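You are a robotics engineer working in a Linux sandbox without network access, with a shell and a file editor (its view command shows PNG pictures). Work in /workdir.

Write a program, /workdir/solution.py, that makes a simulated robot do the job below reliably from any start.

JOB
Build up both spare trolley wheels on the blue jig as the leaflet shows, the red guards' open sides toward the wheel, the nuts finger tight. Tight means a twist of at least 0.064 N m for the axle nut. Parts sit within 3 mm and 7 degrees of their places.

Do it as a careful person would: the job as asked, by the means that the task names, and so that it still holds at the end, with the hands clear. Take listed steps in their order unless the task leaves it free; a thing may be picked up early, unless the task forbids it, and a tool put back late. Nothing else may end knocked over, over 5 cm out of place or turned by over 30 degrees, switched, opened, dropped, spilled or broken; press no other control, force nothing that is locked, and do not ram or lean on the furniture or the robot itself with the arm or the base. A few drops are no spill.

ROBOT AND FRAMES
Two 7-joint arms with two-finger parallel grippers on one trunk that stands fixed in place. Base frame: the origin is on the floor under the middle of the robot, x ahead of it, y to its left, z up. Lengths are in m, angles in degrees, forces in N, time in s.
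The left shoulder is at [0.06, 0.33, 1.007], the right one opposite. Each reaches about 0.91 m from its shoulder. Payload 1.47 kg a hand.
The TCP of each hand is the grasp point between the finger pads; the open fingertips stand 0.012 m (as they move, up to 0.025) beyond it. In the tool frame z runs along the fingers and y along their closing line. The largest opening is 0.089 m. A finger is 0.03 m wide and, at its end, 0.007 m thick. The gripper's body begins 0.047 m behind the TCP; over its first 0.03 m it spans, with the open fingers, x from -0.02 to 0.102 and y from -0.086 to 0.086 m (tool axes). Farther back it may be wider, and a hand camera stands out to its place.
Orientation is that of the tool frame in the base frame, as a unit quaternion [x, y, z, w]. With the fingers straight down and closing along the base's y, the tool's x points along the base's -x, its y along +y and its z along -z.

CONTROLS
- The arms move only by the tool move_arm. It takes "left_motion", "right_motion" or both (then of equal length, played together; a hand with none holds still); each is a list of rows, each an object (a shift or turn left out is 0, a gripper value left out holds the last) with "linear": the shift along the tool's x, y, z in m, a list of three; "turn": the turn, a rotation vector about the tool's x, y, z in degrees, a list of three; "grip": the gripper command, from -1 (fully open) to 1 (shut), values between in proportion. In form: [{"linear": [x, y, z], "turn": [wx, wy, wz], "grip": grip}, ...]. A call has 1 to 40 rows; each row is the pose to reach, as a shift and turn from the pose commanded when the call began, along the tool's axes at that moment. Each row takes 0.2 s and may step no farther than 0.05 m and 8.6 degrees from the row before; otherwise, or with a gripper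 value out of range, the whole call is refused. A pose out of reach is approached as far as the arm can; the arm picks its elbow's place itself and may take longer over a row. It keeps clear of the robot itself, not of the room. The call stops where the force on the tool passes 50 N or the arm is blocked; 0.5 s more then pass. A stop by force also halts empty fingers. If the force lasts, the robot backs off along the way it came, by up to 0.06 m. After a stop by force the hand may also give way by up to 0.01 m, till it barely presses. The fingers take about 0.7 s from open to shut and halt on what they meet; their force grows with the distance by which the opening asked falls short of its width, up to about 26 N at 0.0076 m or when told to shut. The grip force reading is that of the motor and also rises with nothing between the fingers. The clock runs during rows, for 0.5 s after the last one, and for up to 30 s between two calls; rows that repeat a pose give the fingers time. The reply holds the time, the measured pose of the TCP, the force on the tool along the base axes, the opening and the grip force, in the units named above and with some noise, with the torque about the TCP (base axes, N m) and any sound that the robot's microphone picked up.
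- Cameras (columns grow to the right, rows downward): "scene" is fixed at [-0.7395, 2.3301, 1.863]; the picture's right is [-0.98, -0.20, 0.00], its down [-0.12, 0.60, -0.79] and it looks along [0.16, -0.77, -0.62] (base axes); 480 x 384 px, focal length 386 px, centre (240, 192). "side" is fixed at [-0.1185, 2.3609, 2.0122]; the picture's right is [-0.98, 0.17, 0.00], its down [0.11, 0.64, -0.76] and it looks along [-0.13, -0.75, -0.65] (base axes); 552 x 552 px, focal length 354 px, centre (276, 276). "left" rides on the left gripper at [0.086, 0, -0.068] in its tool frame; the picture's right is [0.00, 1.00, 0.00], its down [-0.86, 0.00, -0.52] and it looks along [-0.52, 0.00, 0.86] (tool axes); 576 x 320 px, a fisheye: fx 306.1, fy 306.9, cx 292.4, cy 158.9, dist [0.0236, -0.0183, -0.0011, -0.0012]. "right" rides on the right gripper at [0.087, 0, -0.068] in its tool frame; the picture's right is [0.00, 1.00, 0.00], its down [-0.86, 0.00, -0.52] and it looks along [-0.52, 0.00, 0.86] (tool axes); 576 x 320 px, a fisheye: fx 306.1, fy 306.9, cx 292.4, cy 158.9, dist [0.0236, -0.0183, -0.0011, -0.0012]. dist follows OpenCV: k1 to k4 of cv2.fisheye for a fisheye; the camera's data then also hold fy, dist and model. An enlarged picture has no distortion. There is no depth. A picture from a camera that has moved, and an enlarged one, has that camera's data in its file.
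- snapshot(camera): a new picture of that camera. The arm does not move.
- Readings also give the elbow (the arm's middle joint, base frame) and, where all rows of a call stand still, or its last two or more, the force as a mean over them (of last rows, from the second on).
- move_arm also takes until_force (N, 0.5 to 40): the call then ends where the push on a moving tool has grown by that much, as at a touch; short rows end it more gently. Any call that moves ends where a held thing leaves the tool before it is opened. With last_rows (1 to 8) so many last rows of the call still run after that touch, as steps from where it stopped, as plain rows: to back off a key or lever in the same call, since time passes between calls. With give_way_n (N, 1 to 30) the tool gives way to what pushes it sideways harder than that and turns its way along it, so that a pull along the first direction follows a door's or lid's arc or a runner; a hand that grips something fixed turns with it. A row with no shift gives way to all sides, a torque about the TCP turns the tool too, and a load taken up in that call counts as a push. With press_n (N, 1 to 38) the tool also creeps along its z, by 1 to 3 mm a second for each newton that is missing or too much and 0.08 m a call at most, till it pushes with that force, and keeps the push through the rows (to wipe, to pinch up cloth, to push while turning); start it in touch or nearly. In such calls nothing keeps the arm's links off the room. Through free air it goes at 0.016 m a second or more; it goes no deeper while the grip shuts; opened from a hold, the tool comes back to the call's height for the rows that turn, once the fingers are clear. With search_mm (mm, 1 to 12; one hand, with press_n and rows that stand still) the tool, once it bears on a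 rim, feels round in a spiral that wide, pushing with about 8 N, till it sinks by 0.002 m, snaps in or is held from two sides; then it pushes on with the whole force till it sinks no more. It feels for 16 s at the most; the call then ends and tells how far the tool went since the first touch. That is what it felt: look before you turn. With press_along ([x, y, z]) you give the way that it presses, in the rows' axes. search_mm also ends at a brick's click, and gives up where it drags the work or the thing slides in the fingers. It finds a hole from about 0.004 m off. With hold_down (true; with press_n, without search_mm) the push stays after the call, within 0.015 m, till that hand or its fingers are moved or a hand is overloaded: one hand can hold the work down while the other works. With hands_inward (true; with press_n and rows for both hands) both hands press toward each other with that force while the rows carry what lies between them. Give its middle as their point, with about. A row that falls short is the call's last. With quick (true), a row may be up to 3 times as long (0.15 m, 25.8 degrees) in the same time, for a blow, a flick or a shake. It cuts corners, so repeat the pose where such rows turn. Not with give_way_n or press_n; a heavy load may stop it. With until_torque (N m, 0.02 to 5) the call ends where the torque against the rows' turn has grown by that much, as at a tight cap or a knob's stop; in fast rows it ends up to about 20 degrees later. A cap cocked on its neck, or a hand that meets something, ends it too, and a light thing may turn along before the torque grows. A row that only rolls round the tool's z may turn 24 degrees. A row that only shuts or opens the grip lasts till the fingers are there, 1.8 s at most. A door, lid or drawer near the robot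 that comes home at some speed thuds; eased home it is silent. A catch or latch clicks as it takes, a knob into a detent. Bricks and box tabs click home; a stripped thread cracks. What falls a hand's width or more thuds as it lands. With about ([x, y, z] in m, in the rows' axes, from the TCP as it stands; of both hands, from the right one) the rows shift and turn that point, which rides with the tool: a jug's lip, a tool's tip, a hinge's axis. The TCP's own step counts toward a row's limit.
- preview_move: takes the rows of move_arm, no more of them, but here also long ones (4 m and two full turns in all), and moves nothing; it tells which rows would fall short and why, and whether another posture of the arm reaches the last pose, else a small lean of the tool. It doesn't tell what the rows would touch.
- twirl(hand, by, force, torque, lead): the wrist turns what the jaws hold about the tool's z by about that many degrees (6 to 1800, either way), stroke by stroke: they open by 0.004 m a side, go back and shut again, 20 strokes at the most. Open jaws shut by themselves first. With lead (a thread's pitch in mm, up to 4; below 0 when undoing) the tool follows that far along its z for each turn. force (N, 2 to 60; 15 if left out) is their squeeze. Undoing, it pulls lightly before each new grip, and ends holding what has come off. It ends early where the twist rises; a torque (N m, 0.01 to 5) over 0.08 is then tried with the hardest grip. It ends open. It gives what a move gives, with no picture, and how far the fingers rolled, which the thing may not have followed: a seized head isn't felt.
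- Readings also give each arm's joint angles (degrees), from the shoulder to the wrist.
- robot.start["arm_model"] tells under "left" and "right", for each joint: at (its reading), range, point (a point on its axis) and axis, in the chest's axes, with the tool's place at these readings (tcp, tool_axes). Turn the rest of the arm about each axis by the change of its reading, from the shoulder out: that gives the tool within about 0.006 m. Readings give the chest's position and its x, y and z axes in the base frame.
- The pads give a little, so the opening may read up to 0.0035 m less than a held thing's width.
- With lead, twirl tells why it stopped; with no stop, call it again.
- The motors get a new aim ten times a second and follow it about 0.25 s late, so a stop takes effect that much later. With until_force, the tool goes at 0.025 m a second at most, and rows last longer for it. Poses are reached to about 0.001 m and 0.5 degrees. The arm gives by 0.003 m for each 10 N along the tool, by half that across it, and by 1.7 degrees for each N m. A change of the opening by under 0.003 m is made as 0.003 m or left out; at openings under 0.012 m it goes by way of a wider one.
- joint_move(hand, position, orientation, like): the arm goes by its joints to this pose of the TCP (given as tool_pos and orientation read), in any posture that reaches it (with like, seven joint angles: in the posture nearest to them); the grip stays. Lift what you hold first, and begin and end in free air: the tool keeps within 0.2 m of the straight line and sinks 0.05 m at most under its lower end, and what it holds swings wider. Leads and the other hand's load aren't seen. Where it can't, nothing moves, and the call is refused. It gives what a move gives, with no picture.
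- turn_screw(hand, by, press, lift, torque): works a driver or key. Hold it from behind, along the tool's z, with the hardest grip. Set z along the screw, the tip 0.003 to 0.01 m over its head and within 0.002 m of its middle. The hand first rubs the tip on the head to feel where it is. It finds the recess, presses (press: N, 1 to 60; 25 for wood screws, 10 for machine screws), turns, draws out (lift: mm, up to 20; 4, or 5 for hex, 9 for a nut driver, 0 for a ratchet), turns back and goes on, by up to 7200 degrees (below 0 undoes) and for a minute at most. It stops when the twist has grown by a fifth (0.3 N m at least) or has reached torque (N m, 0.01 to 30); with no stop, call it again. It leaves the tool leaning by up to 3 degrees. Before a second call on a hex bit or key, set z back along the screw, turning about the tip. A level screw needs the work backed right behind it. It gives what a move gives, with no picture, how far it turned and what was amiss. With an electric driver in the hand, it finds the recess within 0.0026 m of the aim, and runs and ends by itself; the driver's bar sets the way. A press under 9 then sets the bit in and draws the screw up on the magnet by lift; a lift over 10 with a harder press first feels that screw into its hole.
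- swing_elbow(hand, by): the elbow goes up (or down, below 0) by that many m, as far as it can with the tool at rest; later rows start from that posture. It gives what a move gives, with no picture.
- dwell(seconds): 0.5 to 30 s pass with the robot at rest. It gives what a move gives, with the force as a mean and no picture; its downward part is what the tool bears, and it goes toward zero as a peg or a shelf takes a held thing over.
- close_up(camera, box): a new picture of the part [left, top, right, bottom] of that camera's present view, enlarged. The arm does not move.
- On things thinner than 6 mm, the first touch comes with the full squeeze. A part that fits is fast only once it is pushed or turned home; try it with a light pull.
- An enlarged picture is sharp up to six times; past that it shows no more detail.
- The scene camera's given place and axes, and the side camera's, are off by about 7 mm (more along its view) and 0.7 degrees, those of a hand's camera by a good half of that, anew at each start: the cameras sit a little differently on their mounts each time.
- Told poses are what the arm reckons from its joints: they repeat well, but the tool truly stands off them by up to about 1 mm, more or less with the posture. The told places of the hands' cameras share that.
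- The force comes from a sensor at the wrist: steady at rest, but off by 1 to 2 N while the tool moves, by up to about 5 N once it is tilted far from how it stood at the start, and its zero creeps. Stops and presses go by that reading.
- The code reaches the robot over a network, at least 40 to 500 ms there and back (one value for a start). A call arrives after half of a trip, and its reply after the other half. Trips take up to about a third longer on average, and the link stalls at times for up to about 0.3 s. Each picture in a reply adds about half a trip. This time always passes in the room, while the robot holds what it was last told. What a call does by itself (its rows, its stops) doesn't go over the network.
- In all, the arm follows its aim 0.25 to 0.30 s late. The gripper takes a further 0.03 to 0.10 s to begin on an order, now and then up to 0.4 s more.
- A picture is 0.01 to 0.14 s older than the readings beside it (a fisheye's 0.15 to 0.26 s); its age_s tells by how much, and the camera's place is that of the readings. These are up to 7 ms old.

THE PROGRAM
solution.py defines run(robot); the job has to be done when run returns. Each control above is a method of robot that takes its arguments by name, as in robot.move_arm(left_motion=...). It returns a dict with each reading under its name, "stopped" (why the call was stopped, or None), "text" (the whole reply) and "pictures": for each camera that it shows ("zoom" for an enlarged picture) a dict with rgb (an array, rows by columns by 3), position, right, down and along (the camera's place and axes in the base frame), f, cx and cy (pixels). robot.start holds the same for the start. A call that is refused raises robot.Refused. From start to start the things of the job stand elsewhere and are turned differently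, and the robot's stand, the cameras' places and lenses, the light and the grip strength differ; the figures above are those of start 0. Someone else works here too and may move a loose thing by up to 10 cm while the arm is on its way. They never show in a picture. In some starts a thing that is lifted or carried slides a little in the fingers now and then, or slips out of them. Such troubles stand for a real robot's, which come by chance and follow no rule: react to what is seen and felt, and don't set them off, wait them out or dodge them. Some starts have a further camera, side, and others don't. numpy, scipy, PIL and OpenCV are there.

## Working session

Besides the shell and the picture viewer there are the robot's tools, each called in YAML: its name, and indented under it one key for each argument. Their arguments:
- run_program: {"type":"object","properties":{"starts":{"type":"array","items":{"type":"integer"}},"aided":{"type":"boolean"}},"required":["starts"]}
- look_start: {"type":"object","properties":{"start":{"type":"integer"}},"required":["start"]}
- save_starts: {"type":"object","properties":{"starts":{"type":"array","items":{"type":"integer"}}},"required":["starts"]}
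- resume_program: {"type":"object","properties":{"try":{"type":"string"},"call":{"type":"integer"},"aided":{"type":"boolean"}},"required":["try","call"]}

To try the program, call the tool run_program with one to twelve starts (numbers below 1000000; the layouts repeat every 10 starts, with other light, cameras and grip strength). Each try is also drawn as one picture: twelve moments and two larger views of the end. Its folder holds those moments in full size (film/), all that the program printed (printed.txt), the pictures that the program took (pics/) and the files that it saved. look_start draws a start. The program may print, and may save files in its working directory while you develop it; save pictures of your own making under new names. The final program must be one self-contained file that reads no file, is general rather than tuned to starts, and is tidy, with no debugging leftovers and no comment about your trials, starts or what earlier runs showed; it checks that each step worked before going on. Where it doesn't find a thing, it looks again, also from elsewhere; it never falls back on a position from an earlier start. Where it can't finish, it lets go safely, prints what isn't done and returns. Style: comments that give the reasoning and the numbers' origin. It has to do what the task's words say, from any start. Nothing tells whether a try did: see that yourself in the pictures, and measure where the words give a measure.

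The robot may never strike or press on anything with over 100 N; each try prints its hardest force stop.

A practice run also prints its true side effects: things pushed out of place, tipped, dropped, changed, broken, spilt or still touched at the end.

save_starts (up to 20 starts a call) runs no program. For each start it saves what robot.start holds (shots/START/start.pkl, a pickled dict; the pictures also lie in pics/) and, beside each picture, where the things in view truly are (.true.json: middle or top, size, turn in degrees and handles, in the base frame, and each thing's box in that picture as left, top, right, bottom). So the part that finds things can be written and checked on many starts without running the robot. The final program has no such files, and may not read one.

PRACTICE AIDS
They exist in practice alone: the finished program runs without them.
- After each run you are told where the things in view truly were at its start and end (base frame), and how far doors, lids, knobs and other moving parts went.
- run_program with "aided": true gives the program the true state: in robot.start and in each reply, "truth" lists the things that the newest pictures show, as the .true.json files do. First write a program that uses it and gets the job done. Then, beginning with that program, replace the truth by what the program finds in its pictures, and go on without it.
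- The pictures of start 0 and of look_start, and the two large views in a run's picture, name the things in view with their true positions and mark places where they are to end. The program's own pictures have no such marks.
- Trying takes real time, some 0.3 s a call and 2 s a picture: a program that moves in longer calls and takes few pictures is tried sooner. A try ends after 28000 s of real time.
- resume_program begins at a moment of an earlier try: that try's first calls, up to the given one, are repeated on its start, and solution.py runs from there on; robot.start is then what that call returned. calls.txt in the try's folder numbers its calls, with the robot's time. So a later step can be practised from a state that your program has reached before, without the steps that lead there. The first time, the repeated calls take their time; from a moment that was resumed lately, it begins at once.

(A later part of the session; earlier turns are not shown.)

run_program:
  starts: [0,1,2,3,4,5,6,7,8,9]
  aided: true

```text
start 0: the program ran to its end; ended at 29 s after 20 calls; force stops 1, the hardest at 50 N; side effects: none; picture: runs/011_start0/film.png
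truly, at the start (base frame, m): axle bolt middle [0.605, -0.129, 0.761], turned -22.0 degrees; thread guard middle [0.595, 0.256, 0.762], turned 13.0 degrees; thread guard middle [0.679, 0.276, 0.756], turned 13.0 degrees; ball bearing middle [0.628, -0.225, 0.761], turned 10.0 degrees; ball bearing middle [0.637, -0.28, 0.761], turned 10.0 degrees; brass spacer middle [0.685, -0.215, 0.763], turned 10.0 degrees; spare wheel middle [0.81, 0.03, 0.752], turned -119.0 degrees; axle bolt middle [0.562, -0.358, 0.761], turned -72.0 degrees; thread guard middle [0.615, 0.172, 0.762], turned 13.0 degrees; thread guard middle [0.699, 0.192, 0.756], turned 13.0 degrees; ball bearing middle [0.647, -0.335, 0.761], turned 10.0 degrees; ball bearing middle [0.657, -0.39, 0.761], turned 10.0 degrees; brass spacer middle [0.695, -0.27, 0.763], turned 10.0 degrees; spare wheel middle [0.904, 0.173, 0.752], turned -93.0 degrees; axle nut middle [0.704, -0.325, 0.761], turned 10.0 degrees; axle nut middle [0.714, -0.38, 0.761], turned 10.0 degrees
truly, at the end (base frame, m): axle bolt middle [0.605, -0.129, 0.761], turned -22.0 degrees; thread guard middle [0.595, 0.256, 0.762], turned 13.0 degrees; thread guard middle [0.679, 0.276, 0.756], turned 13.0 degrees; ball bearing middle [0.628, -0.225, 0.761], turned 10.0 degrees; ball bearing middle [0.637, -0.28, 0.761], turned 10.0 degrees; brass spacer middle [0.685, -0.215, 0.763], turned 10.0 degrees; spare wheel middle [0.81, 0.03, 0.752], turned -119.0 degrees; axle bolt middle [0.562, -0.358, 0.761], turned -72.0 degrees; thread guard middle [0.615, 0.172, 0.762], turned 13.0 degrees; thread guard middle [0.699, 0.192, 0.756], turned 13.0 degrees; ball bearing middle [0.647, -0.335, 0.761], turned 10.0 degrees; ball bearing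 middle [0.657, -0.39, 0.761], turned 10.0 degrees; brass spacer middle [0.695, -0.27, 0.763], turned 10.0 degrees; spare wheel middle [0.904, 0.173, 0.752], turned -93.0 degrees; axle nut middle [0.704, -0.325, 0.761], turned 10.0 degrees; axle nut middle [0.714, -0.38, 0.761], turned 10.0 degrees
#1 t4 joint_move left  [0.4698, 0.3604, 0.9704] F [0.2, -0.2, 0.1] op 0.0887 g 0.1 
[ -2.2 -11.3  -2.  128.5  -0.2  62.6  -4.2]
#2 t8 joint_move right  [0.47, -0.3602, 0.9694] F [0.2, 0.0, 0.1] op 0.0887 g 0.1 
[ -4.  -11.1  -0.1 128.5  -0.2  62.6  -4.1]
#3 t9 move_arm right  [0.482, -0.4149, 0.9962] F [4.5, 11.5, -1.0] op 0.0868 g 0.2 
[ -4.7 -27.8  -8.2 150.2   4.8  27.4 -17.3]
#5 t11 move_arm right  [0.5407, -0.4156, 0.9974] F [-0.1, 0.3, 0.0] op 0.0887 g 0.1 stops so far: 1, the hardest at 50 N stopped in row 3 (right hand): the force on the tool passed its limit at 50 N (the readings are from after the stop); the commanded pose is now the measured one
[ -3.  -15.8  -7.7 140.8   4.9  23.9 -14.2]
#7 t13 move_arm right  [0.7204, -0.1788, 0.9971] F [0.5, -0.3, -0.2] op 0.0887 g 0.0 stops so far: 1, the hardest at 50 N
[  8.8  20.2   6.1  97.6 -16.   33.2  25.1]
#9 t15 move_arm right  [0.4799, -0.1806, 0.9967] F [0.5, 0.2, 0.1] op 0.0887 g 0.1 stops so far: 1, the hardest at 50 N
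[ 13.5 -23.7   8.8 146.3 -15.9  29.1  34.3]
#11 t18 move_arm right  [0.4703, -0.36, 0.9701] F [-0.2, -0.1, 0.1] op 0.0887 g 0.1 stops so far: 1, the hardest at 50 N
[ 11.5 -11.5 -14.7 128.3  -3.3  62.8  -1.7]
#12 t20 move_arm left  [0.4789, 0.2691, 0.9966] F [-0.1, 0.0, 0.1] op 0.0887 g 0.0 stops so far: 1, the hardest at 50 N
[  0.6 -29.9   9.2 151.9  -1.6  26.9  10.9]
#14 t22 move_arm left  [0.7197, 0.2691, 0.9961] F [-0.2, -0.4, 0.1] op 0.0887 g 0.1 stops so far: 1, the hardest at 50 N
[ -3.2  17.2   9.8 102.7 -10.9  30.   13.3]
#16 t24 move_arm left  [0.7192, 0.0387, 0.9964] F [0.3, -0.2, 0.1] op 0.0887 g 0.3 stops so far: 1, the hardest at 50 N
[ 21.2  30.5   7.4  81.4 -25.3  42.7  41.5]
#18 t26 move_arm left  [0.4796, 0.0395, 0.996] F [0.1, -0.3, 0.1] op 0.0887 g 0.0 stops so far: 1, the hardest at 50 N
[ 28.3  -7.9  11.6 129.8 -30.5  37.4  61.1]
#20 t29 move_arm left  [0.47, 0.3605, 0.9705] F [0.1, -0.2, 0.2] op 0.0887 g 0.2 stops so far: 1, the hardest at 50 N
[ 17.8 -12.  -20.7 128.3  -4.7  62.9  -0.2]

start 1: the program ran to its end; ended at 38 s after 20 calls; force stops 1, the hardest at 86 N; side effects: none; picture: runs/011_start1/film.png
truly, at the start (base frame, m): axle bolt middle [0.526, -0.061, 0.761], turned 122.0 degrees; thread guard middle [0.596, 0.305, 0.762], turned -10.0 degrees; thread guard middle [0.681, 0.29, 0.756], turned -10.0 degrees; ball bearing middle [0.607, -0.237, 0.761], turned -6.0 degrees; ball bearing middle [0.601, -0.293, 0.761], turned -6.0 degrees; brass spacer middle [0.665, -0.243, 0.763], turned -6.0 degrees; spare wheel middle [0.815, 0.028, 0.752], turned -178.0 degrees; axle bolt middle [0.808, -0.148, 0.761], turned 57.0 degrees; thread guard middle [0.581, 0.221, 0.762], turned -10.0 degrees;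 thread guard middle [0.665, 0.205, 0.756], turned -10.0 degrees; ball bearing middle [0.595, -0.348, 0.761], turned -6.0 degrees; ball bearing middle [0.589, -0.404, 0.761], turned -6.0 degrees; brass spacer middle [0.659, -0.299, 0.763], turned -6.0 degrees; spare wheel middle [0.862, 0.208, 0.752], turned 61.0 degrees; axle nut middle [0.652, -0.355, 0.761], turned -6.0 degrees; axle nut middle [0.646, -0.41, 0.761], turned -6.0 degrees
truly, at the end (base frame, m): axle bolt middle [0.526, -0.061, 0.761], turned 122.0 degrees; thread guard middle [0.596, 0.305, 0.762], turned -10.0 degrees; thread guard middle [0.681, 0.29, 0.756], turned -10.0 degrees; ball bearing middle [0.607, -0.237, 0.761], turned -6.0 degrees; ball bearing middle [0.601, -0.293, 0.761], turned -6.0 degrees; brass spacer middle [0.665, -0.243, 0.763], turned -6.0 degrees; spare wheel middle [0.815, 0.028, 0.752], turned -178.0 degrees; axle bolt middle [0.808, -0.148, 0.761], turned 57.0 degrees; thread guard middle [0.581, 0.221, 0.762], turned -10.0 degrees; thread guard middle [0.665, 0.205, 0.756], turned -10.0 degrees; ball bearing middle [0.595, -0.348, 0.761], turned -6.0 degrees; ball bearing middle [0.589, -0.404, 0.761], turned -6.0 degrees; brass spacer middle [0.659, -0.299, 0.763], turned -6.0 degrees; spare wheel middle [0.862, 0.208, 0.752], turned 61.0 degrees; axle nut middle [0.652, -0.355, 0.761], turned -6.0 degrees; axle nut middle [0.646, -0.41, 0.761], turned -6.0 degrees
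#1 t4 joint_move left  [0.4698, 0.3605, 0.9696] F [-0.4, 0.1, 0.2] op 0.0888 g 0.1 
[ -6.7 -11.1   2.4 128.3   0.3  62.8  -4.5]
#2 t8 joint_move right  [0.4698, -0.3601, 0.9701] F [0.0, 0.1, -0.1] op 0.0888 g 0.0 
[ -5.3 -11.2   1.1 128.5   0.3  62.6  -4.6]
#3 t10 move_arm right  [0.4823, -0.4141, 0.9954] F [3.9, 10.8, -0.4] op 0.0872 g 0.0 
[ -6.  -27.6  -6.7 150.2   5.3  27.4 -17.4]
#5 t13 move_arm right  [0.5463, -0.4157, 0.9984] F [-0.1, -0.7, 0.0] op 0.0888 g 0.0 stops so far: 1, the hardest at 86 N stopped in row 4 (right hand): the force on the tool passed its limit at 86 N (the readings are from after the stop); the commanded pose is now the measured one
[ -4.9 -14.9  -5.5 140.1   4.1  23.4 -12.4]
#7 t16 move_arm right  [0.7176, -0.1768, 0.9973] F [0.0, -0.8, 0.2] op 0.0888 g 0.0 stops so far: 1, the hardest at 86 N
[  7.6  19.7   7.7  98.4 -17.4  32.7  25.7]
#9 t19 move_arm right  [0.4811, -0.1797, 0.9965] F [0.0, -1.0, 0.0] op 0.0888 g 0.1 stops so far: 1, the hardest at 86 N
[ 12.  -23.5  10.3 146.1 -15.   28.8  33.7]
#11 t22 move_arm right  [0.47, -0.36, 0.9705] F [-0.2, 0.1, 0.0] op 0.0888 g 0.1 stops so far: 1, the hardest at 86 N
[  9.9 -11.2 -13.3 127.9  -2.7  63.3  -1.9]
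#12 t24 move_arm left  [0.48, 0.2704, 0.9973] F [-0.3, 0.2, 0.0] op 0.0888 g 0.1 stops so far: 1, the hardest at 86 N
[ -2.4 -29.9  12.  151.6   2.2  27.3   8.2]
#14 t28 move_arm left  [0.7197, 0.2702, 0.9981] F [-0.4, -0.3, 0.0] op 0.0888 g 0.1 stops so far: 1, the hardest at 86 N
[ -6.7  17.1  13.6 102.7 -13.2  30.2  14.5]
#16 t31 move_arm left  [0.7192, 0.0397, 0.9972] F [0.1, -0.4, -0.3] op 0.0888 g 0.0 stops so far: 1, the hardest at 86 N
[ 18.7  30.5  10.7  81.4 -28.   43.2  42.6]
#18 t34 move_arm left  [0.4791, 0.0403, 0.9971] F [0.1, -0.3, 0.0] op 0.0888 g 0.1 stops so far: 1, the hardest at 86 N
[ 24.7  -8.4  14.9 130.1 -29.2  36.9  60.3]
#20 t38 move_arm left  [0.4694, 0.3596, 0.9698] F [-0.3, 0.2, 0.1] op 0.0888 g 0.0 stops so far: 1, the hardest at 86 N
[ 14.9 -12.  -17.9 128.7  -4.1  62.6  -0.9]

start 2: the program ran to its end; ended at 38 s after 20 calls; force stops 1, the hardest at 83 N; side effects: none; picture: runs/011_start2/film.png
truly, at the start (base frame, m): axle bolt middle [0.572, -0.383, 0.761], turned 110.0 degrees; thread guard middle [0.615, 0.279, 0.762], turned -29.0 degrees; thread guard middle [0.69, 0.237, 0.756], turned -29.0 degrees; ball bearing middle [0.648, -0.203, 0.761], turned -7.0 degrees; ball bearing middle [0.641, -0.259, 0.761], turned -7.0 degrees; brass spacer middle [0.705, -0.21, 0.763], turned -7.0 degrees; spare wheel middle [0.831, -0.054, 0.752], turned 171.0 degrees; axle bolt middle [0.699, -0.436, 0.761], turned 153.0 degrees; thread guard middle [0.573, 0.204, 0.762], turned -29.0 degrees; thread guard middle [0.649, 0.162, 0.756], turned -29.0 degrees; ball bearing middle [0.635, -0.314, 0.761], turned -7.0 degrees; ball bearing middle [0.628, -0.37, 0.761], turned -7.0 degrees; brass spacer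 middle [0.699, -0.266, 0.763], turned -7.0 degrees; spare wheel middle [0.915, 0.18, 0.752], turned -32.0 degrees; axle nut middle [0.692, -0.321, 0.761], turned -7.0 degrees; axle nut middle [0.686, -0.377, 0.761], turned -7.0 degrees
truly, at the end (base frame, m): axle bolt middle [0.572, -0.383, 0.761], turned 110.0 degrees; thread guard middle [0.615, 0.279, 0.762], turned -29.0 degrees; thread guard middle [0.69, 0.237, 0.756], turned -29.0 degrees; ball bearing middle [0.648, -0.203, 0.761], turned -7.0 degrees; ball bearing middle [0.641, -0.259, 0.761], turned -7.0 degrees; brass spacer middle [0.705, -0.21, 0.763], turned -7.0 degrees; spare wheel middle [0.831, -0.054, 0.752], turned 171.0 degrees; axle bolt middle [0.699, -0.436, 0.761], turned 153.0 degrees; thread guard middle [0.573, 0.204, 0.762], turned -29.0 degrees; thread guard middle [0.649, 0.162, 0.756], turned -29.0 degrees; ball bearing middle [0.635, -0.314, 0.761], turned -7.0 degrees; ball bearing middle [0.628, -0.37, 0.761], turned -7.0 degrees; brass spacer middle [0.699, -0.266, 0.763], turned -7.0 degrees; spare wheel middle [0.915, 0.18, 0.752], turned -32.0 degrees; axle nut middle [0.692, -0.321, 0.761], turned -7.0 degrees; axle nut middle [0.686, -0.377, 0.761], turned -7.0 degrees
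#1 t4 joint_move left  [0.4701, 0.3597, 0.9701] F [0.0, -0.1, 0.0] op 0.0888 g 0.1 
[ -0.7 -11.1  -3.4 128.3  -0.5  62.8  -3.7]
#2 t8 joint_move right  [0.4704, -0.36, 0.9697] F [-0.1, 0.2, 0.1] op 0.0888 g 0.0 
[ -5.4 -11.1   1.  128.4   0.5  62.6  -4.8]
#3 t10 move_arm right  [0.4817, -0.4155, 0.9963] F [3.5, 11.6, -1.4] op 0.0868 g 0.0 
[ -6.1 -27.7  -6.9 150.1   5.2  27.5 -17.5]
#5 t12 move_arm right  [0.5372, -0.4163, 0.9975] F [0.5, 0.2, 0.1] op 0.0888 g 0.1 stops so far: 1, the hardest at 83 N stopped in row 3 (right hand): the force on the tool passed its limit at 83 N (the readings are from after the stop); the commanded pose is now the measured one
[ -5.1 -16.5  -5.7 141.3   4.4  24.2 -13.7]
#7 t16 move_arm right  [0.7194, -0.1789, 0.9973] F [0.7, -0.2, -0.1] op 0.0888 g 0.2 stops so far: 1, the hardest at 83 N
[  7.1  20.    8.1  97.9 -17.7  33.1  26. ]
#9 t19 move_arm right  [0.4808, -0.181, 0.9969] F [0.4, 0.0, -0.1] op 0.0888 g 0.0 stops so far: 1, the hardest at 83 N
[ 11.6 -23.8  10.5 146.4 -14.1  28.7  32.7]
#11 t22 move_arm right  [0.4697, -0.3601, 0.9704] F [0.1, 0.0, 0.2] op 0.0888 g 0.0 stops so far: 1, the hardest at 83 N
[  9.4 -11.4 -12.9 128.3  -2.5  62.9  -2.2]
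#12 t24 move_arm left  [0.4809, 0.2693, 0.9974] F [0.3, 0.2, 0.4] op 0.0888 g 0.1 stops so far: 1, the hardest at 83 N
[  1.8 -29.4   7.8 151.5  -2.6  27.   11.8]
#14 t28 move_arm left  [0.7211, 0.2686, 0.9972] F [0.2, 0.1, 0.3] op 0.0888 g 0.1 stops so far: 1, the hardest at 83 N
[ -1.6  17.2   8.1 102.4 -10.7  29.9  13.5]
#16 t31 move_arm left  [0.7203, 0.038, 0.9971] F [0.3, 0.2, 0.0] op 0.0888 g 0.1 stops so far: 1, the hardest at 83 N
[ 22.4  30.7   6.   81.  -24.8  42.8  41. ]
#18 t34 move_arm left  [0.4807, 0.0394, 0.9965] F [0.4, 0.2, 0.2] op 0.0888 g 0.0 stops so far: 1, the hardest at 83 N
[ 30.1  -7.8   9.9 129.5 -30.7  37.6  61.1]
#20 t38 move_arm left  [0.4705, 0.3604, 0.9698] F [0.0, -0.1, -0.2] op 0.0888 g 0.1 stops so far: 1, the hardest at 83 N
[ 19.3 -11.8 -22.1 128.1  -5.   63.   -0.2]

start 3: the program ran to its end; ended at 33 s after 20 calls; force stops 1, the hardest at 50 N; side effects: none; picture: runs/011_start3/film.png
truly, at the start (base frame, m): axle bolt middle [0.565, -0.097, 0.761], turned 19.0 degrees; thread guard middle [0.59, 0.315, 0.762], turned -7.0 degrees; thread guard middle [0.676, 0.305, 0.756], turned -7.0 degrees; ball bearing middle [0.658, -0.202, 0.761], turned -6.0 degrees; ball bearing middle [0.652, -0.257, 0.761], turned -6.0 degrees; brass spacer middle [0.715, -0.208, 0.763], turned -6.0 degrees; spare wheel middle [0.817, -0.018, 0.752], turned 46.0 degrees; axle bolt middle [0.564, -0.165, 0.761], turned -10.0 degrees; thread guard middle [0.58, 0.23, 0.762], turned -7.0 degrees; thread guard middle [0.665, 0.22, 0.756], turned -7.0 degrees; ball bearing middle [0.645, -0.313, 0.761], turned -6.0 degrees; ball bearing middle [0.639, -0.369, 0.761], turned -6.0 degrees; brass spacer middle [0.709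, -0.264, 0.763], turned -6.0 degrees; spare wheel middle [0.883, 0.285, 0.752], turned 156.0 degrees; axle nut middle [0.703, -0.319, 0.761], turned -6.0 degrees; axle nut middle [0.697, -0.375, 0.761], turned -6.0 degrees
truly, at the end (base frame, m): axle bolt middle [0.565, -0.097, 0.761], turned 19.0 degrees; thread guard middle [0.59, 0.315, 0.762], turned -7.0 degrees; thread guard middle [0.676, 0.305, 0.756], turned -7.0 degrees; ball bearing middle [0.658, -0.202, 0.761], turned -6.0 degrees; ball bearing middle [0.652, -0.257, 0.761], turned -6.0 degrees; brass spacer middle [0.715, -0.208, 0.763], turned -6.0 degrees; spare wheel middle [0.817, -0.018, 0.752], turned 46.0 degrees; axle bolt middle [0.564, -0.165, 0.761], turned -10.0 degrees; thread guard middle [0.58, 0.23, 0.762], turned -7.0 degrees; thread guard middle [0.665, 0.22, 0.756], turned -7.0 degrees; ball bearing middle [0.645, -0.313, 0.761], turned -6.0 degrees; ball bearing middle [0.639, -0.369, 0.761], turned -6.0 degrees; brass spacer middle [0.709, -0.264, 0.763], turned -6.0 degrees; spare wheel middle [0.883, 0.285, 0.752], turned 156.0 degrees; axle nut middle [0.703, -0.319, 0.761], turned -6.0 degrees; axle nut middle [0.697, -0.375, 0.761], turned -6.0 degrees
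#1 t4 joint_move left  [0.4701, 0.3603, 0.97] F [0.0, -0.2, -0.1] op 0.0888 g 0.2 
[ -2.5 -10.9  -1.7 128.1  -0.2  63.1  -3.9]
#2 t8 joint_move right  [0.4702, -0.3603, 0.97] F [-0.4, -0.1, -0.1] op 0.0888 g 0.0 
[ -3.4 -11.1  -0.7 128.3  -0.3  62.7  -3.8]
#3 t10 move_arm right  [0.4827, -0.4148, 0.9957] F [2.9, 11.6, -0.7] op 0.0872 g 0.1 
[ -4.9 -27.6  -8.  150.3   5.3  26.9 -17.8]
#5 t12 move_arm right  [0.549, -0.4159, 0.9979] F [-0.5, 1.4, 0.4] op 0.0888 g 0.0 stops so far: 1, the hardest at 50 N stopped in row 4 (right hand): the force on the tool passed its limit at 50 N (the readings are from after the stop); the commanded pose is now the measured one
[ -3.1 -14.4  -7.4 139.6   5.   23.3 -13.7]
#7 t14 move_arm right  [0.7196, -0.1789, 0.9979] F [0.3, -0.3, -0.3] op 0.0888 g 0.1 stops so far: 1, the hardest at 50 N
[  8.8  19.9   6.   97.9 -15.9  32.9  24.7]
#9 t17 move_arm right  [0.4809, -0.1803, 0.9967] F [0.3, 0.0, -0.2] op 0.0888 g 0.1 stops so far: 1, the hardest at 50 N
[ 13.3 -23.5   9.  146.  -15.8  29.2  34.4]
#11 t20 move_arm right  [0.4701, -0.3599, 0.9704] F [0.1, 0.1, 0.0] op 0.0888 g 0.0 stops so far: 1, the hardest at 50 N
[ 11.3 -11.5 -14.6 128.3  -3.2  62.9  -1.6]
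#12 t22 move_arm left  [0.4816, 0.269, 0.9982] F [0.2, 0.1, -0.7] op 0.0888 g 0.1 stops so far: 1, the hardest at 50 N
[  0.7 -29.5   8.8 151.5  -1.2  26.8  10.4]
#14 t24 move_arm left  [0.7212, 0.2689, 0.9966] F [-0.3, -0.6, -0.9] op 0.0888 g 0.1 stops so far: 1, the hardest at 50 N
[ -2.8  17.3   9.4 102.3 -11.   30.1  13.4]
#16 t27 move_arm left  [0.7215, 0.039, 0.9975] F [0.2, -0.1, -0.9] op 0.0888 g 0.0 stops so far: 1, the hardest at 50 N
[ 21.5  30.8   7.   80.7 -25.1  43.   41.2]
#18 t30 move_arm left  [0.4815, 0.0387, 0.9978] F [0.0, -0.4, -0.8] op 0.0888 g 0.1 stops so far: 1, the hardest at 50 N
[ 28.9  -7.7  10.9 129.3 -30.1  37.5  60.7]
#20 t33 move_arm left  [0.4702, 0.3597, 0.97] F [0.1, 0.2, 0.0] op 0.0888 g 0.1 stops so far: 1, the hardest at 50 N
[ 18.2 -11.9 -21.  128.2  -4.6  63.   -0.4]

start 4: the program ran to its end; ended at 29 s after 20 calls; force stops 0; side effects: none; picture: runs/011_start4/film.png
truly, at the start (base frame, m): axle bolt middle [0.769, -0.276, 0.761], turned -74.0 degrees; thread guard middle [0.604, 0.176, 0.762], turned -14.0 degrees; thread guard middle [0.687, 0.155, 0.756], turned -14.0 degrees; ball bearing middle [0.54, -0.324, 0.761], turned 0.0 degrees; ball bearing middle [0.54, -0.38, 0.761], turned 0.0 degrees; brass spacer middle [0.598, -0.324, 0.763], turned 0.0 degrees; spare wheel middle [0.82, -0.086, 0.752], turned -150.0 degrees; axle bolt middle [0.82, -0.535, 0.761], turned -104.0 degrees; thread guard middle [0.583, 0.092, 0.762], turned -14.0 degrees; thread guard middle [0.666, 0.072, 0.756], turned -14.0 degrees; ball bearing middle [0.54, -0.436, 0.761], turned 0.0 degrees; ball bearing middle [0.54, -0.492, 0.761], turned 0.0 degrees; brass spacer middle [0.598, -0.38, 0.763],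 turned 0.0 degrees; spare wheel middle [0.868, 0.131, 0.752], turned 100.0 degrees; axle nut middle [0.598, -0.436, 0.761], turned 0.0 degrees; axle nut middle [0.598, -0.492, 0.761], turned 0.0 degrees
truly, at the end (base frame, m): axle bolt middle [0.769, -0.276, 0.761], turned -74.0 degrees; thread guard middle [0.604, 0.176, 0.762], turned -14.0 degrees; thread guard middle [0.687, 0.155, 0.756], turned -14.0 degrees; ball bearing middle [0.54, -0.324, 0.761], turned 0.0 degrees; ball bearing middle [0.54, -0.38, 0.761], turned 0.0 degrees; brass spacer middle [0.598, -0.324, 0.763], turned 0.0 degrees; spare wheel middle [0.82, -0.086, 0.752], turned -150.0 degrees; axle bolt middle [0.82, -0.535, 0.761], turned -104.0 degrees; thread guard middle [0.583, 0.092, 0.762], turned -14.0 degrees; thread guard middle [0.666, 0.072, 0.756], turned -14.0 degrees; ball bearing middle [0.54, -0.436, 0.761], turned 0.0 degrees; ball bearing middle [0.54, -0.492, 0.761], turned 0.0 degrees; brass spacer middle [0.598, -0.38, 0.763], turned 0.0 degrees; spare wheel middle [0.868, 0.131, 0.752], turned 100.0 degrees; axle nut middle [0.598, -0.436, 0.761], turned 0.0 degrees; axle nut middle [0.598, -0.492, 0.761], turned 0.0 degrees
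#1 t4 joint_move left  [0.4703, 0.3603, 0.9697] F [0.0, 0.2, 0.2] op 0.0889 g 0.0 
[ -6.4 -11.1   2.1 128.3   0.4  62.7  -4.3]
#2 t7 joint_move right  [0.4703, -0.3596, 0.9702] F [0.1, 0.1, 0.2] op 0.0889 g 0.1 
[ -3.8 -11.1  -0.3 128.2  -0.3  62.9  -3.7]
#3 t9 move_arm right  [0.4809, -0.4204, 0.996] F [-0.1, 0.0, 0.0] op 0.0889 g 0.0 
[ -3.8 -27.9 -10.3 150.2   6.2  27.3 -19.3]
#5 t11 move_arm right  [0.721, -0.4194, 0.9967] F [-0.2, 0.3, 0.6] op 0.0889 g 0.1 
[  0.6  18.  -10.  101.3  14.9  30.8 -18.9]
#7 t14 move_arm right  [0.7203, -0.1796, 0.9967] F [0.0, 0.0, -0.1] op 0.0889 g 0.0 
[ 24.9  20.3 -12.2  98.3  -5.7  31.7  18.7]
#9 t16 move_arm right  [0.4803, -0.1809, 0.9967] F [0.0, 0.1, 0.3] op 0.0889 g 0.0 
[ 30.1 -23.3  -7.2 145.4 -28.3  31.7  43.4]
#11 t18 move_arm right  [0.4697, -0.3604, 0.971] F [0.3, -0.1, 0.0] op 0.0889 g 0.0 
[ 32.  -13.7 -33.8 128.2  -8.5  63.4   2.7]
#12 t20 move_arm left  [0.4797, 0.2702, 0.9973] F [0.3, 0.0, 0.2] op 0.0889 g 0.1 
[ -2.  -30.1  11.5 151.9   2.4  26.9   7.5]
#14 t22 move_arm left  [0.7199, 0.2699, 0.9964] F [0.1, -0.1, 0.3] op 0.0889 g 0.1 
[ -6.2  17.2  12.9 102.8 -12.4  29.8  14. ]
#16 t24 move_arm left  [0.7198, 0.0398, 0.9964] F [0.0, 0.0, 0.2] op 0.0889 g 0.0 
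[ 19.3  30.7   9.9  81.1 -27.4  43.3  42.4]
#18 t27 move_arm left  [0.4797, 0.0399, 0.9967] F [0.1, 0.0, 0.1] op 0.0889 g 0.1 
[ 25.6  -8.1  14.1 129.7 -29.4  37.3  60.3]
#20 t29 move_arm left  [0.4697, 0.36, 0.9706] F [-0.3, 0.1, 0.1] op 0.0889 g 0.1 
[ 15.4 -11.8 -18.4 128.3  -4.3  63.   -0.5]

start 5: the program ran to its end; ended at 30 s after 20 calls; force stops 0; side effects: none; picture: runs/011_start5/film.png
truly, at the start (base frame, m): axle bolt middle [0.558, -0.333, 0.761], turned -95.0 degrees; thread guard middle [0.582, 0.177, 0.762], turned -7.0 degrees; thread guard middle [0.667, 0.167, 0.756], turned -7.0 degrees; ball bearing middle [0.633, -0.321, 0.761], turned 4.0 degrees; ball bearing middle [0.636, -0.376, 0.761], turned 4.0 degrees; brass spacer middle [0.69, -0.317, 0.763], turned 4.0 degrees; spare wheel middle [0.545, -0.077, 0.752], turned -83.0 degrees; axle bolt middle [0.552, -0.462, 0.761], turned -105.0 degrees; thread guard middle [0.571, 0.092, 0.762], turned -7.0 degrees; thread guard middle [0.657, 0.081, 0.756], turned -7.0 degrees; ball bearing middle [0.64, -0.432, 0.761], turned 4.0 degrees; ball bearing middle [0.643, -0.488, 0.761], turned 4.0 degrees; brass spacer middle [0.694, -0.373, 0.763], turned 4.0 degrees; spare wheel middle [0.815, -0.032, 0.752], turned 98.0 degrees; axle nut middle [0.697, -0.429, 0.761], turned 4.0 degrees; axle nut middle [0.701, -0.485, 0.761], turned 4.0 degrees
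truly, at the end (base frame, m): axle bolt middle [0.558, -0.333, 0.761], turned -95.0 degrees; thread guard middle [0.582, 0.177, 0.762], turned -7.0 degrees; thread guard middle [0.667, 0.167, 0.756], turned -7.0 degrees; ball bearing middle [0.633, -0.321, 0.761], turned 4.0 degrees; ball bearing middle [0.636, -0.376, 0.761], turned 4.0 degrees; brass spacer middle [0.69, -0.317, 0.763], turned 4.0 degrees; spare wheel middle [0.545, -0.077, 0.752], turned -83.0 degrees; axle bolt middle [0.552, -0.462, 0.761], turned -105.0 degrees; thread guard middle [0.571, 0.092, 0.762], turned -7.0 degrees; thread guard middle [0.657, 0.081, 0.756], turned -7.0 degrees; ball bearing middle [0.64, -0.432, 0.761], turned 4.0 degrees; ball bearing middle [0.643, -0.488, 0.761], turned 4.0 degrees; brass spacer middle [0.694, -0.373, 0.763], turned 4.0 degrees; spare wheel middle [0.815, -0.032, 0.752], turned 98.0 degrees; axle nut middle [0.697, -0.429, 0.761], turned 4.0 degrees; axle nut middle [0.701, -0.485, 0.761], turned 4.0 degrees
#1 t4 joint_move left  [0.4703, 0.3603, 0.9698] F [0.2, -0.2, -0.3] op 0.0887 g 0.1 
[ -3.5 -11.1  -0.6 128.4  -0.2  62.6  -4.1]
#2 t7 joint_move right  [0.4702, -0.3598, 0.9698] F [0.0, 0.0, 0.1] op 0.0887 g 0.0 
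[ -5.7 -11.2   1.4 128.6   0.4  62.5  -4.3]
#3 t9 move_arm right  [0.4818, -0.4201, 0.9973] F [0.0, 0.1, 0.0] op 0.0887 g 0.0 
[ -5.6 -27.6  -8.2 149.7   6.8  28.  -19.2]
#5 t11 move_arm right  [0.7216, -0.4203, 0.9966] F [-0.2, -0.1, -0.1] op 0.0887 g 0.0 
[ -1.7  18.1  -7.6 101.   13.1  31.1 -17.8]
#7 t14 move_arm right  [0.721, -0.1797, 0.9967] F [0.0, 0.0, -0.1] op 0.0887 g 0.0 
[22.7 20.4 -9.7 97.8 -7.4 32.3 19.6]
#9 t16 move_arm right  [0.4814, -0.1799, 0.9962] F [0.1, 0.0, 0.0] op 0.0887 g 0.1 
[ 30.5 -22.9  -7.6 145.1 -28.1  31.7  43.3]
#11 t18 move_arm right  [0.4699, -0.3599, 0.9697] F [0.0, 0.0, 0.0] op 0.0887 g 0.0 
[ 30.  -13.4 -31.9 128.5  -8.   63.    2.3]
#12 t20 move_arm left  [0.4812, 0.2697, 0.9984] F [0.9, -0.9, 1.2] op 0.0887 g 0.0 
[ -0.1 -29.5   9.6 151.2   0.   27.4   9.9]
#14 t22 move_arm left  [0.7217, 0.2703, 0.9975] F [0.9, -1.0, 1.2] op 0.0887 g 0.2 
[ -3.8  17.4  10.4 102.2 -11.4  30.3  13.8]
#16 t24 move_arm left  [0.7216, 0.0397, 0.9973] F [1.1, -1.1, 1.3] op 0.0887 g 0.1 
[ 20.8  31.    7.9  80.4 -25.7  43.5  41.4]
#18 t27 move_arm left  [0.4812, 0.0403, 0.9978] F [1.0, -1.0, 1.2] op 0.0887 g 0.0 
[ 27.8  -7.9  11.9 129.5 -29.9  37.5  60.5]
#20 t30 move_arm left  [0.4701, 0.3608, 0.9699] F [-0.1, -0.2, -0.3] op 0.0887 g 0.1 
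[ 17.3 -11.9 -20.3 128.4  -4.7  62.8  -0.4]

start 6: the program ran to its end; ended at 36 s after 20 calls; force stops 1, the hardest at 50 N; side effects: none; picture: runs/011_start6/film.png
truly, at the start (base frame, m): axle bolt middle [0.531, -0.38, 0.761], turned 62.0 degrees; thread guard middle [0.596, 0.281, 0.762], turned 14.0 degrees; thread guard middle [0.679, 0.302, 0.756], turned 14.0 degrees; ball bearing middle [0.584, -0.215, 0.761], turned 5.0 degrees; ball bearing middle [0.589, -0.27, 0.761], turned 5.0 degrees; brass spacer middle [0.642, -0.209, 0.763], turned 5.0 degrees; spare wheel middle [0.821, 0.035, 0.752], turned 59.0 degrees; axle bolt middle [0.867, -0.301, 0.761], turned 145.0 degrees; thread guard middle [0.617, 0.198, 0.762], turned 14.0 degrees; thread guard middle [0.7, 0.219, 0.756], turned 14.0 degrees; ball bearing middle [0.594, -0.326, 0.761], turned 5.0 degrees; ball bearing middle [0.599, -0.382, 0.761], turned 5.0 degrees; brass spacer middle [0.647, -0.265, 0.763], turned 5.0 degrees; spare wheel middle [0.889, 0.195, 0.752], turned 18.0 degrees; axle nut middle [0.652, -0.321, 0.761], turned 5.0 degrees; axle nut middle [0.657, -0.377, 0.761], turned 5.0 degrees
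truly, at the end (base frame, m): axle bolt middle [0.531, -0.38, 0.761], turned 62.0 degrees; thread guard middle [0.596, 0.281, 0.762], turned 14.0 degrees; thread guard middle [0.679, 0.302, 0.756], turned 14.0 degrees; ball bearing middle [0.584, -0.215, 0.761], turned 5.0 degrees; ball bearing middle [0.589, -0.27, 0.761], turned 5.0 degrees; brass spacer middle [0.642, -0.209, 0.763], turned 5.0 degrees; spare wheel middle [0.821, 0.035, 0.752], turned 59.0 degrees; axle bolt middle [0.867, -0.301, 0.761], turned 145.0 degrees; thread guard middle [0.617, 0.198, 0.762], turned 14.0 degrees; thread guard middle [0.7, 0.219, 0.756], turned 14.0 degrees; ball bearing middle [0.594, -0.326, 0.761], turned 5.0 degrees; ball bearing middle [0.599, -0.382, 0.761], turned 5.0 degrees; brass spacer middle [0.647, -0.265, 0.763], turned 5.0 degrees; spare wheel middle [0.889, 0.195, 0.752], turned 18.0 degrees; axle nut middle [0.652, -0.321, 0.761], turned 5.0 degrees; axle nut middle [0.657, -0.377, 0.761], turned 5.0 degrees
#1 t4 joint_move left  [0.4695, 0.3602, 0.9698] F [-0.1, -0.2, 0.0] op 0.0888 g 0.0 
[ -2.7 -11.2  -1.5 128.4  -0.1  62.7  -4.1]
#2 t8 joint_move right  [0.4703, -0.3601, 0.9704] F [-0.2, 0.0, -0.1] op 0.0888 g 0.1 
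[ -5.3 -11.2   0.9 128.3   0.5  62.7  -4.7]
#3 t10 move_arm right  [0.4821, -0.4147, 0.996] F [3.3, 9.4, -1.3] op 0.0871 g 0.0 
[ -5.7 -27.7  -7.1 150.2   5.2  27.4 -17.6]
#5 t12 move_arm right  [0.5445, -0.4156, 0.9982] F [-0.3, 0.5, -0.1] op 0.0888 g 0.0 stops so far: 1, the hardest at 50 N stopped in row 4 (right hand): the force on the tool passed its limit at 50 N (the readings are from after the stop); the commanded pose is now the measured one
[ -4.3 -15.1  -6.2 140.1   4.8  23.9 -13.7]
#7 t15 move_arm right  [0.7202, -0.1787, 0.9976] F [-0.5, -0.4, -0.4] op 0.0888 g 0.1 stops so far: 1, the hardest at 50 N
[  7.8  20.2   7.3  97.5 -16.6  33.4  25.2]
#9 t18 move_arm right  [0.4815, -0.1802, 0.9965] F [0.0, -0.1, -0.2] op 0.0888 g 0.0 stops so far: 1, the hardest at 50 N
[ 11.9 -23.6  10.3 146.2 -14.7  28.7  33.6]
#11 t21 move_arm right  [0.47, -0.3597, 0.9704] F [0.0, -0.3, -0.3] op 0.0888 g 0.1 stops so far: 1, the hardest at 50 N
[  9.7 -11.5 -13.1 128.3  -2.7  62.8  -2.3]
#12 t23 move_arm left  [0.4813, 0.269, 0.9981] F [-0.1, 0.2, -0.2] op 0.0888 g 0.1 stops so far: 1, the hardest at 50 N
[  0.4 -29.3   9.2 151.1  -1.   27.5  10.4]
#14 t26 move_arm left  [0.7215, 0.2695, 0.9976] F [0.1, 0.2, -0.2] op 0.0888 g 0.0 stops so far: 1, the hardest at 50 N
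[ -3.4  17.3  10.1 102.4 -12.   30.   14.2]
#16 t30 move_arm left  [0.7212, 0.0394, 0.9979] F [0.1, 0.1, -0.3] op 0.0888 g 0.0 stops so far: 1, the hardest at 50 N
[ 21.   30.7   7.7  80.9 -26.1  43.   41.9]
#18 t33 move_arm left  [0.4811, 0.0399, 0.9974] F [0.0, 0.1, -0.2] op 0.0888 g 0.1 stops so far: 1, the hardest at 50 N
[ 28.1  -7.9  11.7 129.6 -30.5  37.5  61.2]
#20 t36 move_arm left  [0.4705, 0.3608, 0.9697] F [0.0, 0.1, 0.0] op 0.0888 g 0.2 stops so far: 1, the hardest at 50 N
[ 17.7 -11.8 -20.7 128.2  -4.6  62.9  -0.6]

start 7: the program ran to its end; ended at 34 s after 20 calls; force stops 0; side effects: none; picture: runs/011_start7/film.png
truly, at the start (base frame, m): 
truly, at the end (base frame, m): 
#1 t4 joint_move left  [0.4701, 0.3605, 0.97] F [-0.3, 0.0, 0.2] op 0.0887 g 0.0 
[ -3.7 -11.1  -0.6 128.3   0.   62.7  -4.1]
#2 t8 joint_move right  [0.4701, -0.3603, 0.97] F [-0.1, -0.5, 0.1] op 0.0887 g 0.0 
[ -1.5 -11.1  -2.5 128.4  -0.5  62.7  -3.4]
#3 t10 move_arm right  [0.4814, -0.42, 0.9973] F [-0.2, -0.5, 1.3] op 0.0887 g 0.0 
[ -4.5 -27.9  -9.4 150.1   6.   27.5 -18.9]
#5 t12 move_arm right  [0.7217, -0.4194, 0.9969] F [-0.2, -0.3, 1.4] op 0.0887 g 0.0 
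[ -0.6  18.1  -8.8 101.2  14.2  30.8 -18.7]
#7 t15 move_arm right  [0.721, -0.1794, 0.997] F [-0.4, -0.4, 1.4] op 0.0887 g 0.1 
[ 23.8  20.3 -11.   98.2  -6.5  31.7  18.9]
#9 t18 move_arm right  [0.4805, -0.1801, 0.9966] F [-0.2, -0.4, 1.4] op 0.0887 g 0.1 
[ 30.7 -23.3  -7.9 145.5 -28.4  31.5  43.4]
#11 t20 move_arm right  [0.4695, -0.3595, 0.9704] F [-0.1, -0.1, 0.1] op 0.0887 g 0.1 
[ 30.5 -13.5 -32.3 128.4  -8.   63.1   2.3]
#12 t22 move_arm left  [0.4814, 0.2685, 0.9978] F [0.0, 0.8, -0.1] op 0.0887 g 0.1 
[ -0.4 -29.4  10.1 151.2  -0.5  27.2  10.2]
#14 t25 move_arm left  [0.7217, 0.2681, 0.9976] F [0.0, 0.7, -0.2] op 0.0887 g 0.1 
[ -4.3  17.5  11.2 102.2 -12.3  30.2  14. ]
#16 t28 move_arm left  [0.7204, 0.0381, 0.9982] F [-0.1, 0.8, -0.9] op 0.0887 g 0.0 
[ 20.5  30.7   8.5  81.  -26.5  43.   42.2]
#18 t31 move_arm left  [0.481, 0.0395, 0.998] F [-0.1, 0.7, -0.3] op 0.0887 g 0.0 
[ 27.2  -8.   12.5 129.6 -30.1  37.3  60.9]
#20 t34 move_arm left  [0.4699, 0.3593, 0.9708] F [0.0, 0.4, 0.0] op 0.0887 g 0.1 
[ 16.9 -11.9 -19.7 128.3  -4.6  63.1  -0.5]

start 8: the program ran to its end; ended at 32 s after 20 calls; force stops 1, the hardest at 50 N; side effects: none; picture: runs/011_start8/film.png
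truly, at the start (base frame, m): axle bolt middle [0.567, -0.157, 0.761], turned 65.0 degrees; thread guard middle [0.562, 0.288, 0.762], turned -2.0 degrees; thread guard middle [0.648, 0.286, 0.756], turned -2.0 degrees; ball bearing middle [0.673, -0.208, 0.761], turned -1.0 degrees; ball bearing middle [0.672, -0.264, 0.761], turned -1.0 degrees; brass spacer middle [0.731, -0.209, 0.763], turned -1.0 degrees; spare wheel middle [0.874, 0.154, 0.752], turned -124.0 degrees; axle bolt middle [0.553, -0.088, 0.761], turned -7.0 degrees; thread guard middle [0.56, 0.202, 0.762], turned -2.0 degrees; thread guard middle [0.646, 0.2, 0.756], turned -2.0 degrees; ball bearing middle [0.671, -0.32, 0.761], turned -1.0 degrees; ball bearing middle [0.671, -0.376, 0.761], turned -1.0 degrees; brass spacer middle [0.73, -0.265, 0.763], turned -1.0 degrees; spare wheel middle [0.908, 0.29, 0.752], turned 172.0 degrees; axle nut middle [0.729, -0.321, 0.761], turned -1.0 degrees; axle nut middle [0.729, -0.377, 0.761], turned -1.0 degrees
truly, at the end (base frame, m): axle bolt middle [0.567, -0.157, 0.761], turned 65.0 degrees; thread guard middle [0.562, 0.288, 0.762], turned -2.0 degrees; thread guard middle [0.648, 0.286, 0.756], turned -2.0 degrees; ball bearing middle [0.673, -0.208, 0.761], turned -1.0 degrees; ball bearing middle [0.672, -0.264, 0.761], turned -1.0 degrees; brass spacer middle [0.731, -0.209, 0.763], turned -1.0 degrees; spare wheel middle [0.874, 0.154, 0.752], turned -124.0 degrees; axle bolt middle [0.553, -0.088, 0.761], turned -7.0 degrees; thread guard middle [0.56, 0.202, 0.762], turned -2.0 degrees; thread guard middle [0.646, 0.2, 0.756], turned -2.0 degrees; ball bearing middle [0.671, -0.32, 0.761], turned -1.0 degrees; ball bearing middle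 [0.671, -0.376, 0.761], turned -1.0 degrees; brass spacer middle [0.73, -0.265, 0.763], turned -1.0 degrees; spare wheel middle [0.908, 0.29, 0.752], turned 172.0 degrees; axle nut middle [0.729, -0.321, 0.761], turned -1.0 degrees; axle nut middle [0.729, -0.377, 0.761], turned -1.0 degrees
#1 t4 joint_move left  [0.4697, 0.3605, 0.9704] F [-0.1, 0.0, -0.2] op 0.0888 g 0.2 
[ -2.2 -11.1  -2.  128.3  -0.3  62.9  -3.9]
#2 t8 joint_move right  [0.4701, -0.3601, 0.97] F [0.2, -0.2, -0.6] op 0.0888 g 0.2 
[ -5.8 -11.1   1.6 128.3   0.1  62.8  -4.4]
#3 t10 move_arm right  [0.4818, -0.4153, 0.9961] F [3.1, 10.8, -0.3] op 0.0875 g 0.1 
[ -6.1 -27.7  -6.9 150.2   6.1  27.3 -18.1]
#5 t12 move_arm right  [0.64, -0.4165, 0.9986] F [-0.4, 0.9, 0.2] op 0.0888 g 0.1 stops so far: 1, the hardest at 50 N stopped in row 6 (right hand): the force on the tool passed its limit at 50 N (the readings are from after the stop); the commanded pose is now the measured one
[  0.3   2.5  -9.3 121.9   8.7  23.9 -14.7]
#7 t14 move_arm right  [0.72, -0.1792, 0.9971] F [-0.3, 0.0, -0.2] op 0.0888 g 0.1 stops so far: 1, the hardest at 50 N
[ 18.   20.   -4.3  97.9 -10.7  32.7  22. ]
#9 t17 move_arm right  [0.4806, -0.1807, 0.9974] F [0.0, 0.3, -0.3] op 0.0888 g 0.1 stops so far: 1, the hardest at 50 N
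[ 22.6 -23.2  -0.1 145.5 -22.2  30.7  39. ]
#11 t19 move_arm right  [0.4701, -0.3607, 0.9711] F [0.0, 0.0, -0.3] op 0.0888 g 0.1 stops so far: 1, the hardest at 50 N
[ 21.3 -12.1 -24.1 128.   -5.3  63.3  -0.3]
#12 t21 move_arm left  [0.4804, 0.2693, 0.9971] F [-0.2, 1.0, -1.7] op 0.0888 g 0.1 stops so far: 1, the hardest at 50 N
[  0.8 -29.5   8.9 151.6  -1.6  27.1  10.5]
#14 t23 move_arm left  [0.7203, 0.2692, 0.9968] F [-0.3, 0.8, -2.0] op 0.0888 g 0.0 stops so far: 1, the hardest at 50 N
[ -2.9  17.1   9.5 102.7 -10.9  29.8  13.6]
#16 t26 move_arm left  [0.7198, 0.0391, 0.9969] F [-0.7, 1.1, -1.9] op 0.0888 g 0.0 stops so far: 1, the hardest at 50 N
[ 21.5  30.5   7.   81.3 -25.5  42.7  41.6]
#18 t28 move_arm left  [0.4797, 0.04, 0.9966] F [-0.5, 1.2, -1.7] op 0.0888 g 0.1 stops so far: 1, the hardest at 50 N
[ 28.9  -8.   11.  129.8 -30.5  37.4  61.1]
#20 t32 move_arm left  [0.4698, 0.3603, 0.9696] F [-0.4, 0.3, 0.5] op 0.0888 g 0.0 stops so far: 1, the hardest at 50 N
[ 18.4 -11.8 -21.3 128.2  -4.6  63.1  -0.3]

start 9: the program ran to its end; ended at 30 s after 20 calls; force stops 0; side effects: none; picture: runs/011_start9/film.png
truly, at the start (base frame, m): axle bolt middle [0.593, -0.227, 0.761], turned -105.0 degrees; thread guard middle [0.585, 0.176, 0.762], turned 16.0 degrees; thread guard middle [0.668, 0.2, 0.756], turned 16.0 degrees; ball bearing middle [0.612, -0.353, 0.761], turned 0.0 degrees; ball bearing middle [0.613, -0.409, 0.761], turned 0.0 degrees; brass spacer middle [0.67, -0.353, 0.763], turned 0.0 degrees; spare wheel middle [0.849, -0.001, 0.752], turned -95.0 degrees; axle bolt middle [0.703, -0.515, 0.771], turned 45.0 degrees; thread guard middle [0.609, 0.094, 0.762], turned 16.0 degrees; thread guard middle [0.692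, 0.118, 0.756], turned 16.0 degrees; ball bearing middle [0.613, -0.465, 0.761], turned 0.0 degrees; ball bearing middle [0.614, -0.521, 0.761], turned 0.0 degrees; brass spacer middle [0.671, -0.409, 0.763], turned 0.0 degrees; spare wheel middle [0.896, 0.143, 0.752], turned 34.0 degrees; axle nut middle [0.671, -0.465, 0.761], turned 0.0 degrees; axle nut middle [0.672, -0.521, 0.761], turned 0.0 degrees
truly, at the end (base frame, m): axle bolt middle [0.593, -0.227, 0.761], turned -105.0 degrees; thread guard middle [0.585, 0.176, 0.762], turned 16.0 degrees; thread guard middle [0.668, 0.2, 0.756], turned 16.0 degrees; ball bearing middle [0.612, -0.353, 0.761], turned 0.0 degrees; ball bearing middle [0.613, -0.409, 0.761], turned 0.0 degrees; brass spacer middle [0.67, -0.353, 0.763], turned 0.0 degrees; spare wheel middle [0.849, -0.001, 0.752], turned -95.0 degrees; axle bolt middle [0.703, -0.515, 0.771], turned 45.0 degrees; thread guard middle [0.609, 0.094, 0.762], turned 16.0 degrees; thread guard middle [0.692, 0.118, 0.756], turned 16.0 degrees; ball bearing middle [0.613, -0.465, 0.761], turned 0.0 degrees; ball bearing middle [0.614, -0.521, 0.761], turned 0.0 degrees; brass spacer middle [0.671, -0.409, 0.763], turned 0.0 degrees; spare wheel middle [0.896, 0.143, 0.752], turned 34.0 degrees; axle nut middle [0.671, -0.465, 0.761], turned 0.0 degrees; axle nut middle [0.672, -0.521, 0.761], turned 0.0 degrees
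#1 t3 joint_move left  [0.4698, 0.3599, 0.9695] F [-0.1, 0.2, 0.0] op 0.0888 g 0.1 
[ -2.7 -11.   -1.4 128.3  -0.2  62.9  -3.8]
#2 t7 joint_move right  [0.4701, -0.3601, 0.9701] F [0.0, -0.1, 0.0] op 0.0888 g 0.0 
[ -4.8 -11.1   0.5 128.3   0.1  62.7  -4.4]
#3 t9 move_arm right  [0.4813, -0.4193, 0.9964] F [-0.3, 0.1, -0.3] op 0.0888 g 0.0 
[ -4.9 -27.7  -8.9 150.    6.4  27.7 -18.6]
#5 t12 move_arm right  [0.7211, -0.4201, 0.9972] F [-0.4, 0.0, -0.5] op 0.0888 g 0.0 
[ -0.9  17.9  -8.4 101.4  13.3  30.6 -17.7]
#7 t14 move_arm right  [0.7214, -0.1801, 0.9967] F [-0.3, 0.0, -0.2] op 0.0888 g 0.1 
[ 23.5  20.4 -10.6  97.9  -7.4  32.   19.9]
#9 t16 move_arm right  [0.4808, -0.1802, 0.9963] F [-0.1, 0.1, -0.3] op 0.0888 g 0.1 
[ 28.7 -23.1  -5.9 145.4 -27.5  31.3  43.1]
#11 t18 move_arm right  [0.4701, -0.3604, 0.9704] F [0.0, 0.2, 0.1] op 0.0888 g 0.1 
[ 31.  -13.5 -32.9 128.3  -8.2  63.1   2.3]
#12 t20 move_arm left  [0.4811, 0.2707, 0.9976] F [1.0, 1.2, -0.9] op 0.0888 g 0.2 
[  0.4 -29.5   8.9 151.5  -0.8  26.9   9.9]
#14 t23 move_arm left  [0.721, 0.2699, 0.9983] F [1.0, 1.2, -0.8] op 0.0888 g 0.1 
[ -2.9  17.1   9.4 102.5 -11.3  29.9  13.5]
#16 t25 move_arm left  [0.7204, 0.0403, 0.9987] F [1.2, 1.2, -0.7] op 0.0888 g 0.0 
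[ 19.2  30.5  10.   81.2 -27.5  43.2  42.5]
#18 t27 move_arm left  [0.4803, 0.0409, 0.9979] F [1.2, 1.0, -1.0] op 0.0888 g 0.1 
[ 25.6  -8.3  14.1 129.8 -29.7  37.3  60.4]
#20 t30 move_arm left  [0.4695, 0.3606, 0.9701] F [0.1, -0.1, 0.0] op 0.0888 g 0.0 
[ 15.6 -11.9 -18.5 128.4  -4.4  62.8  -0.7]
```

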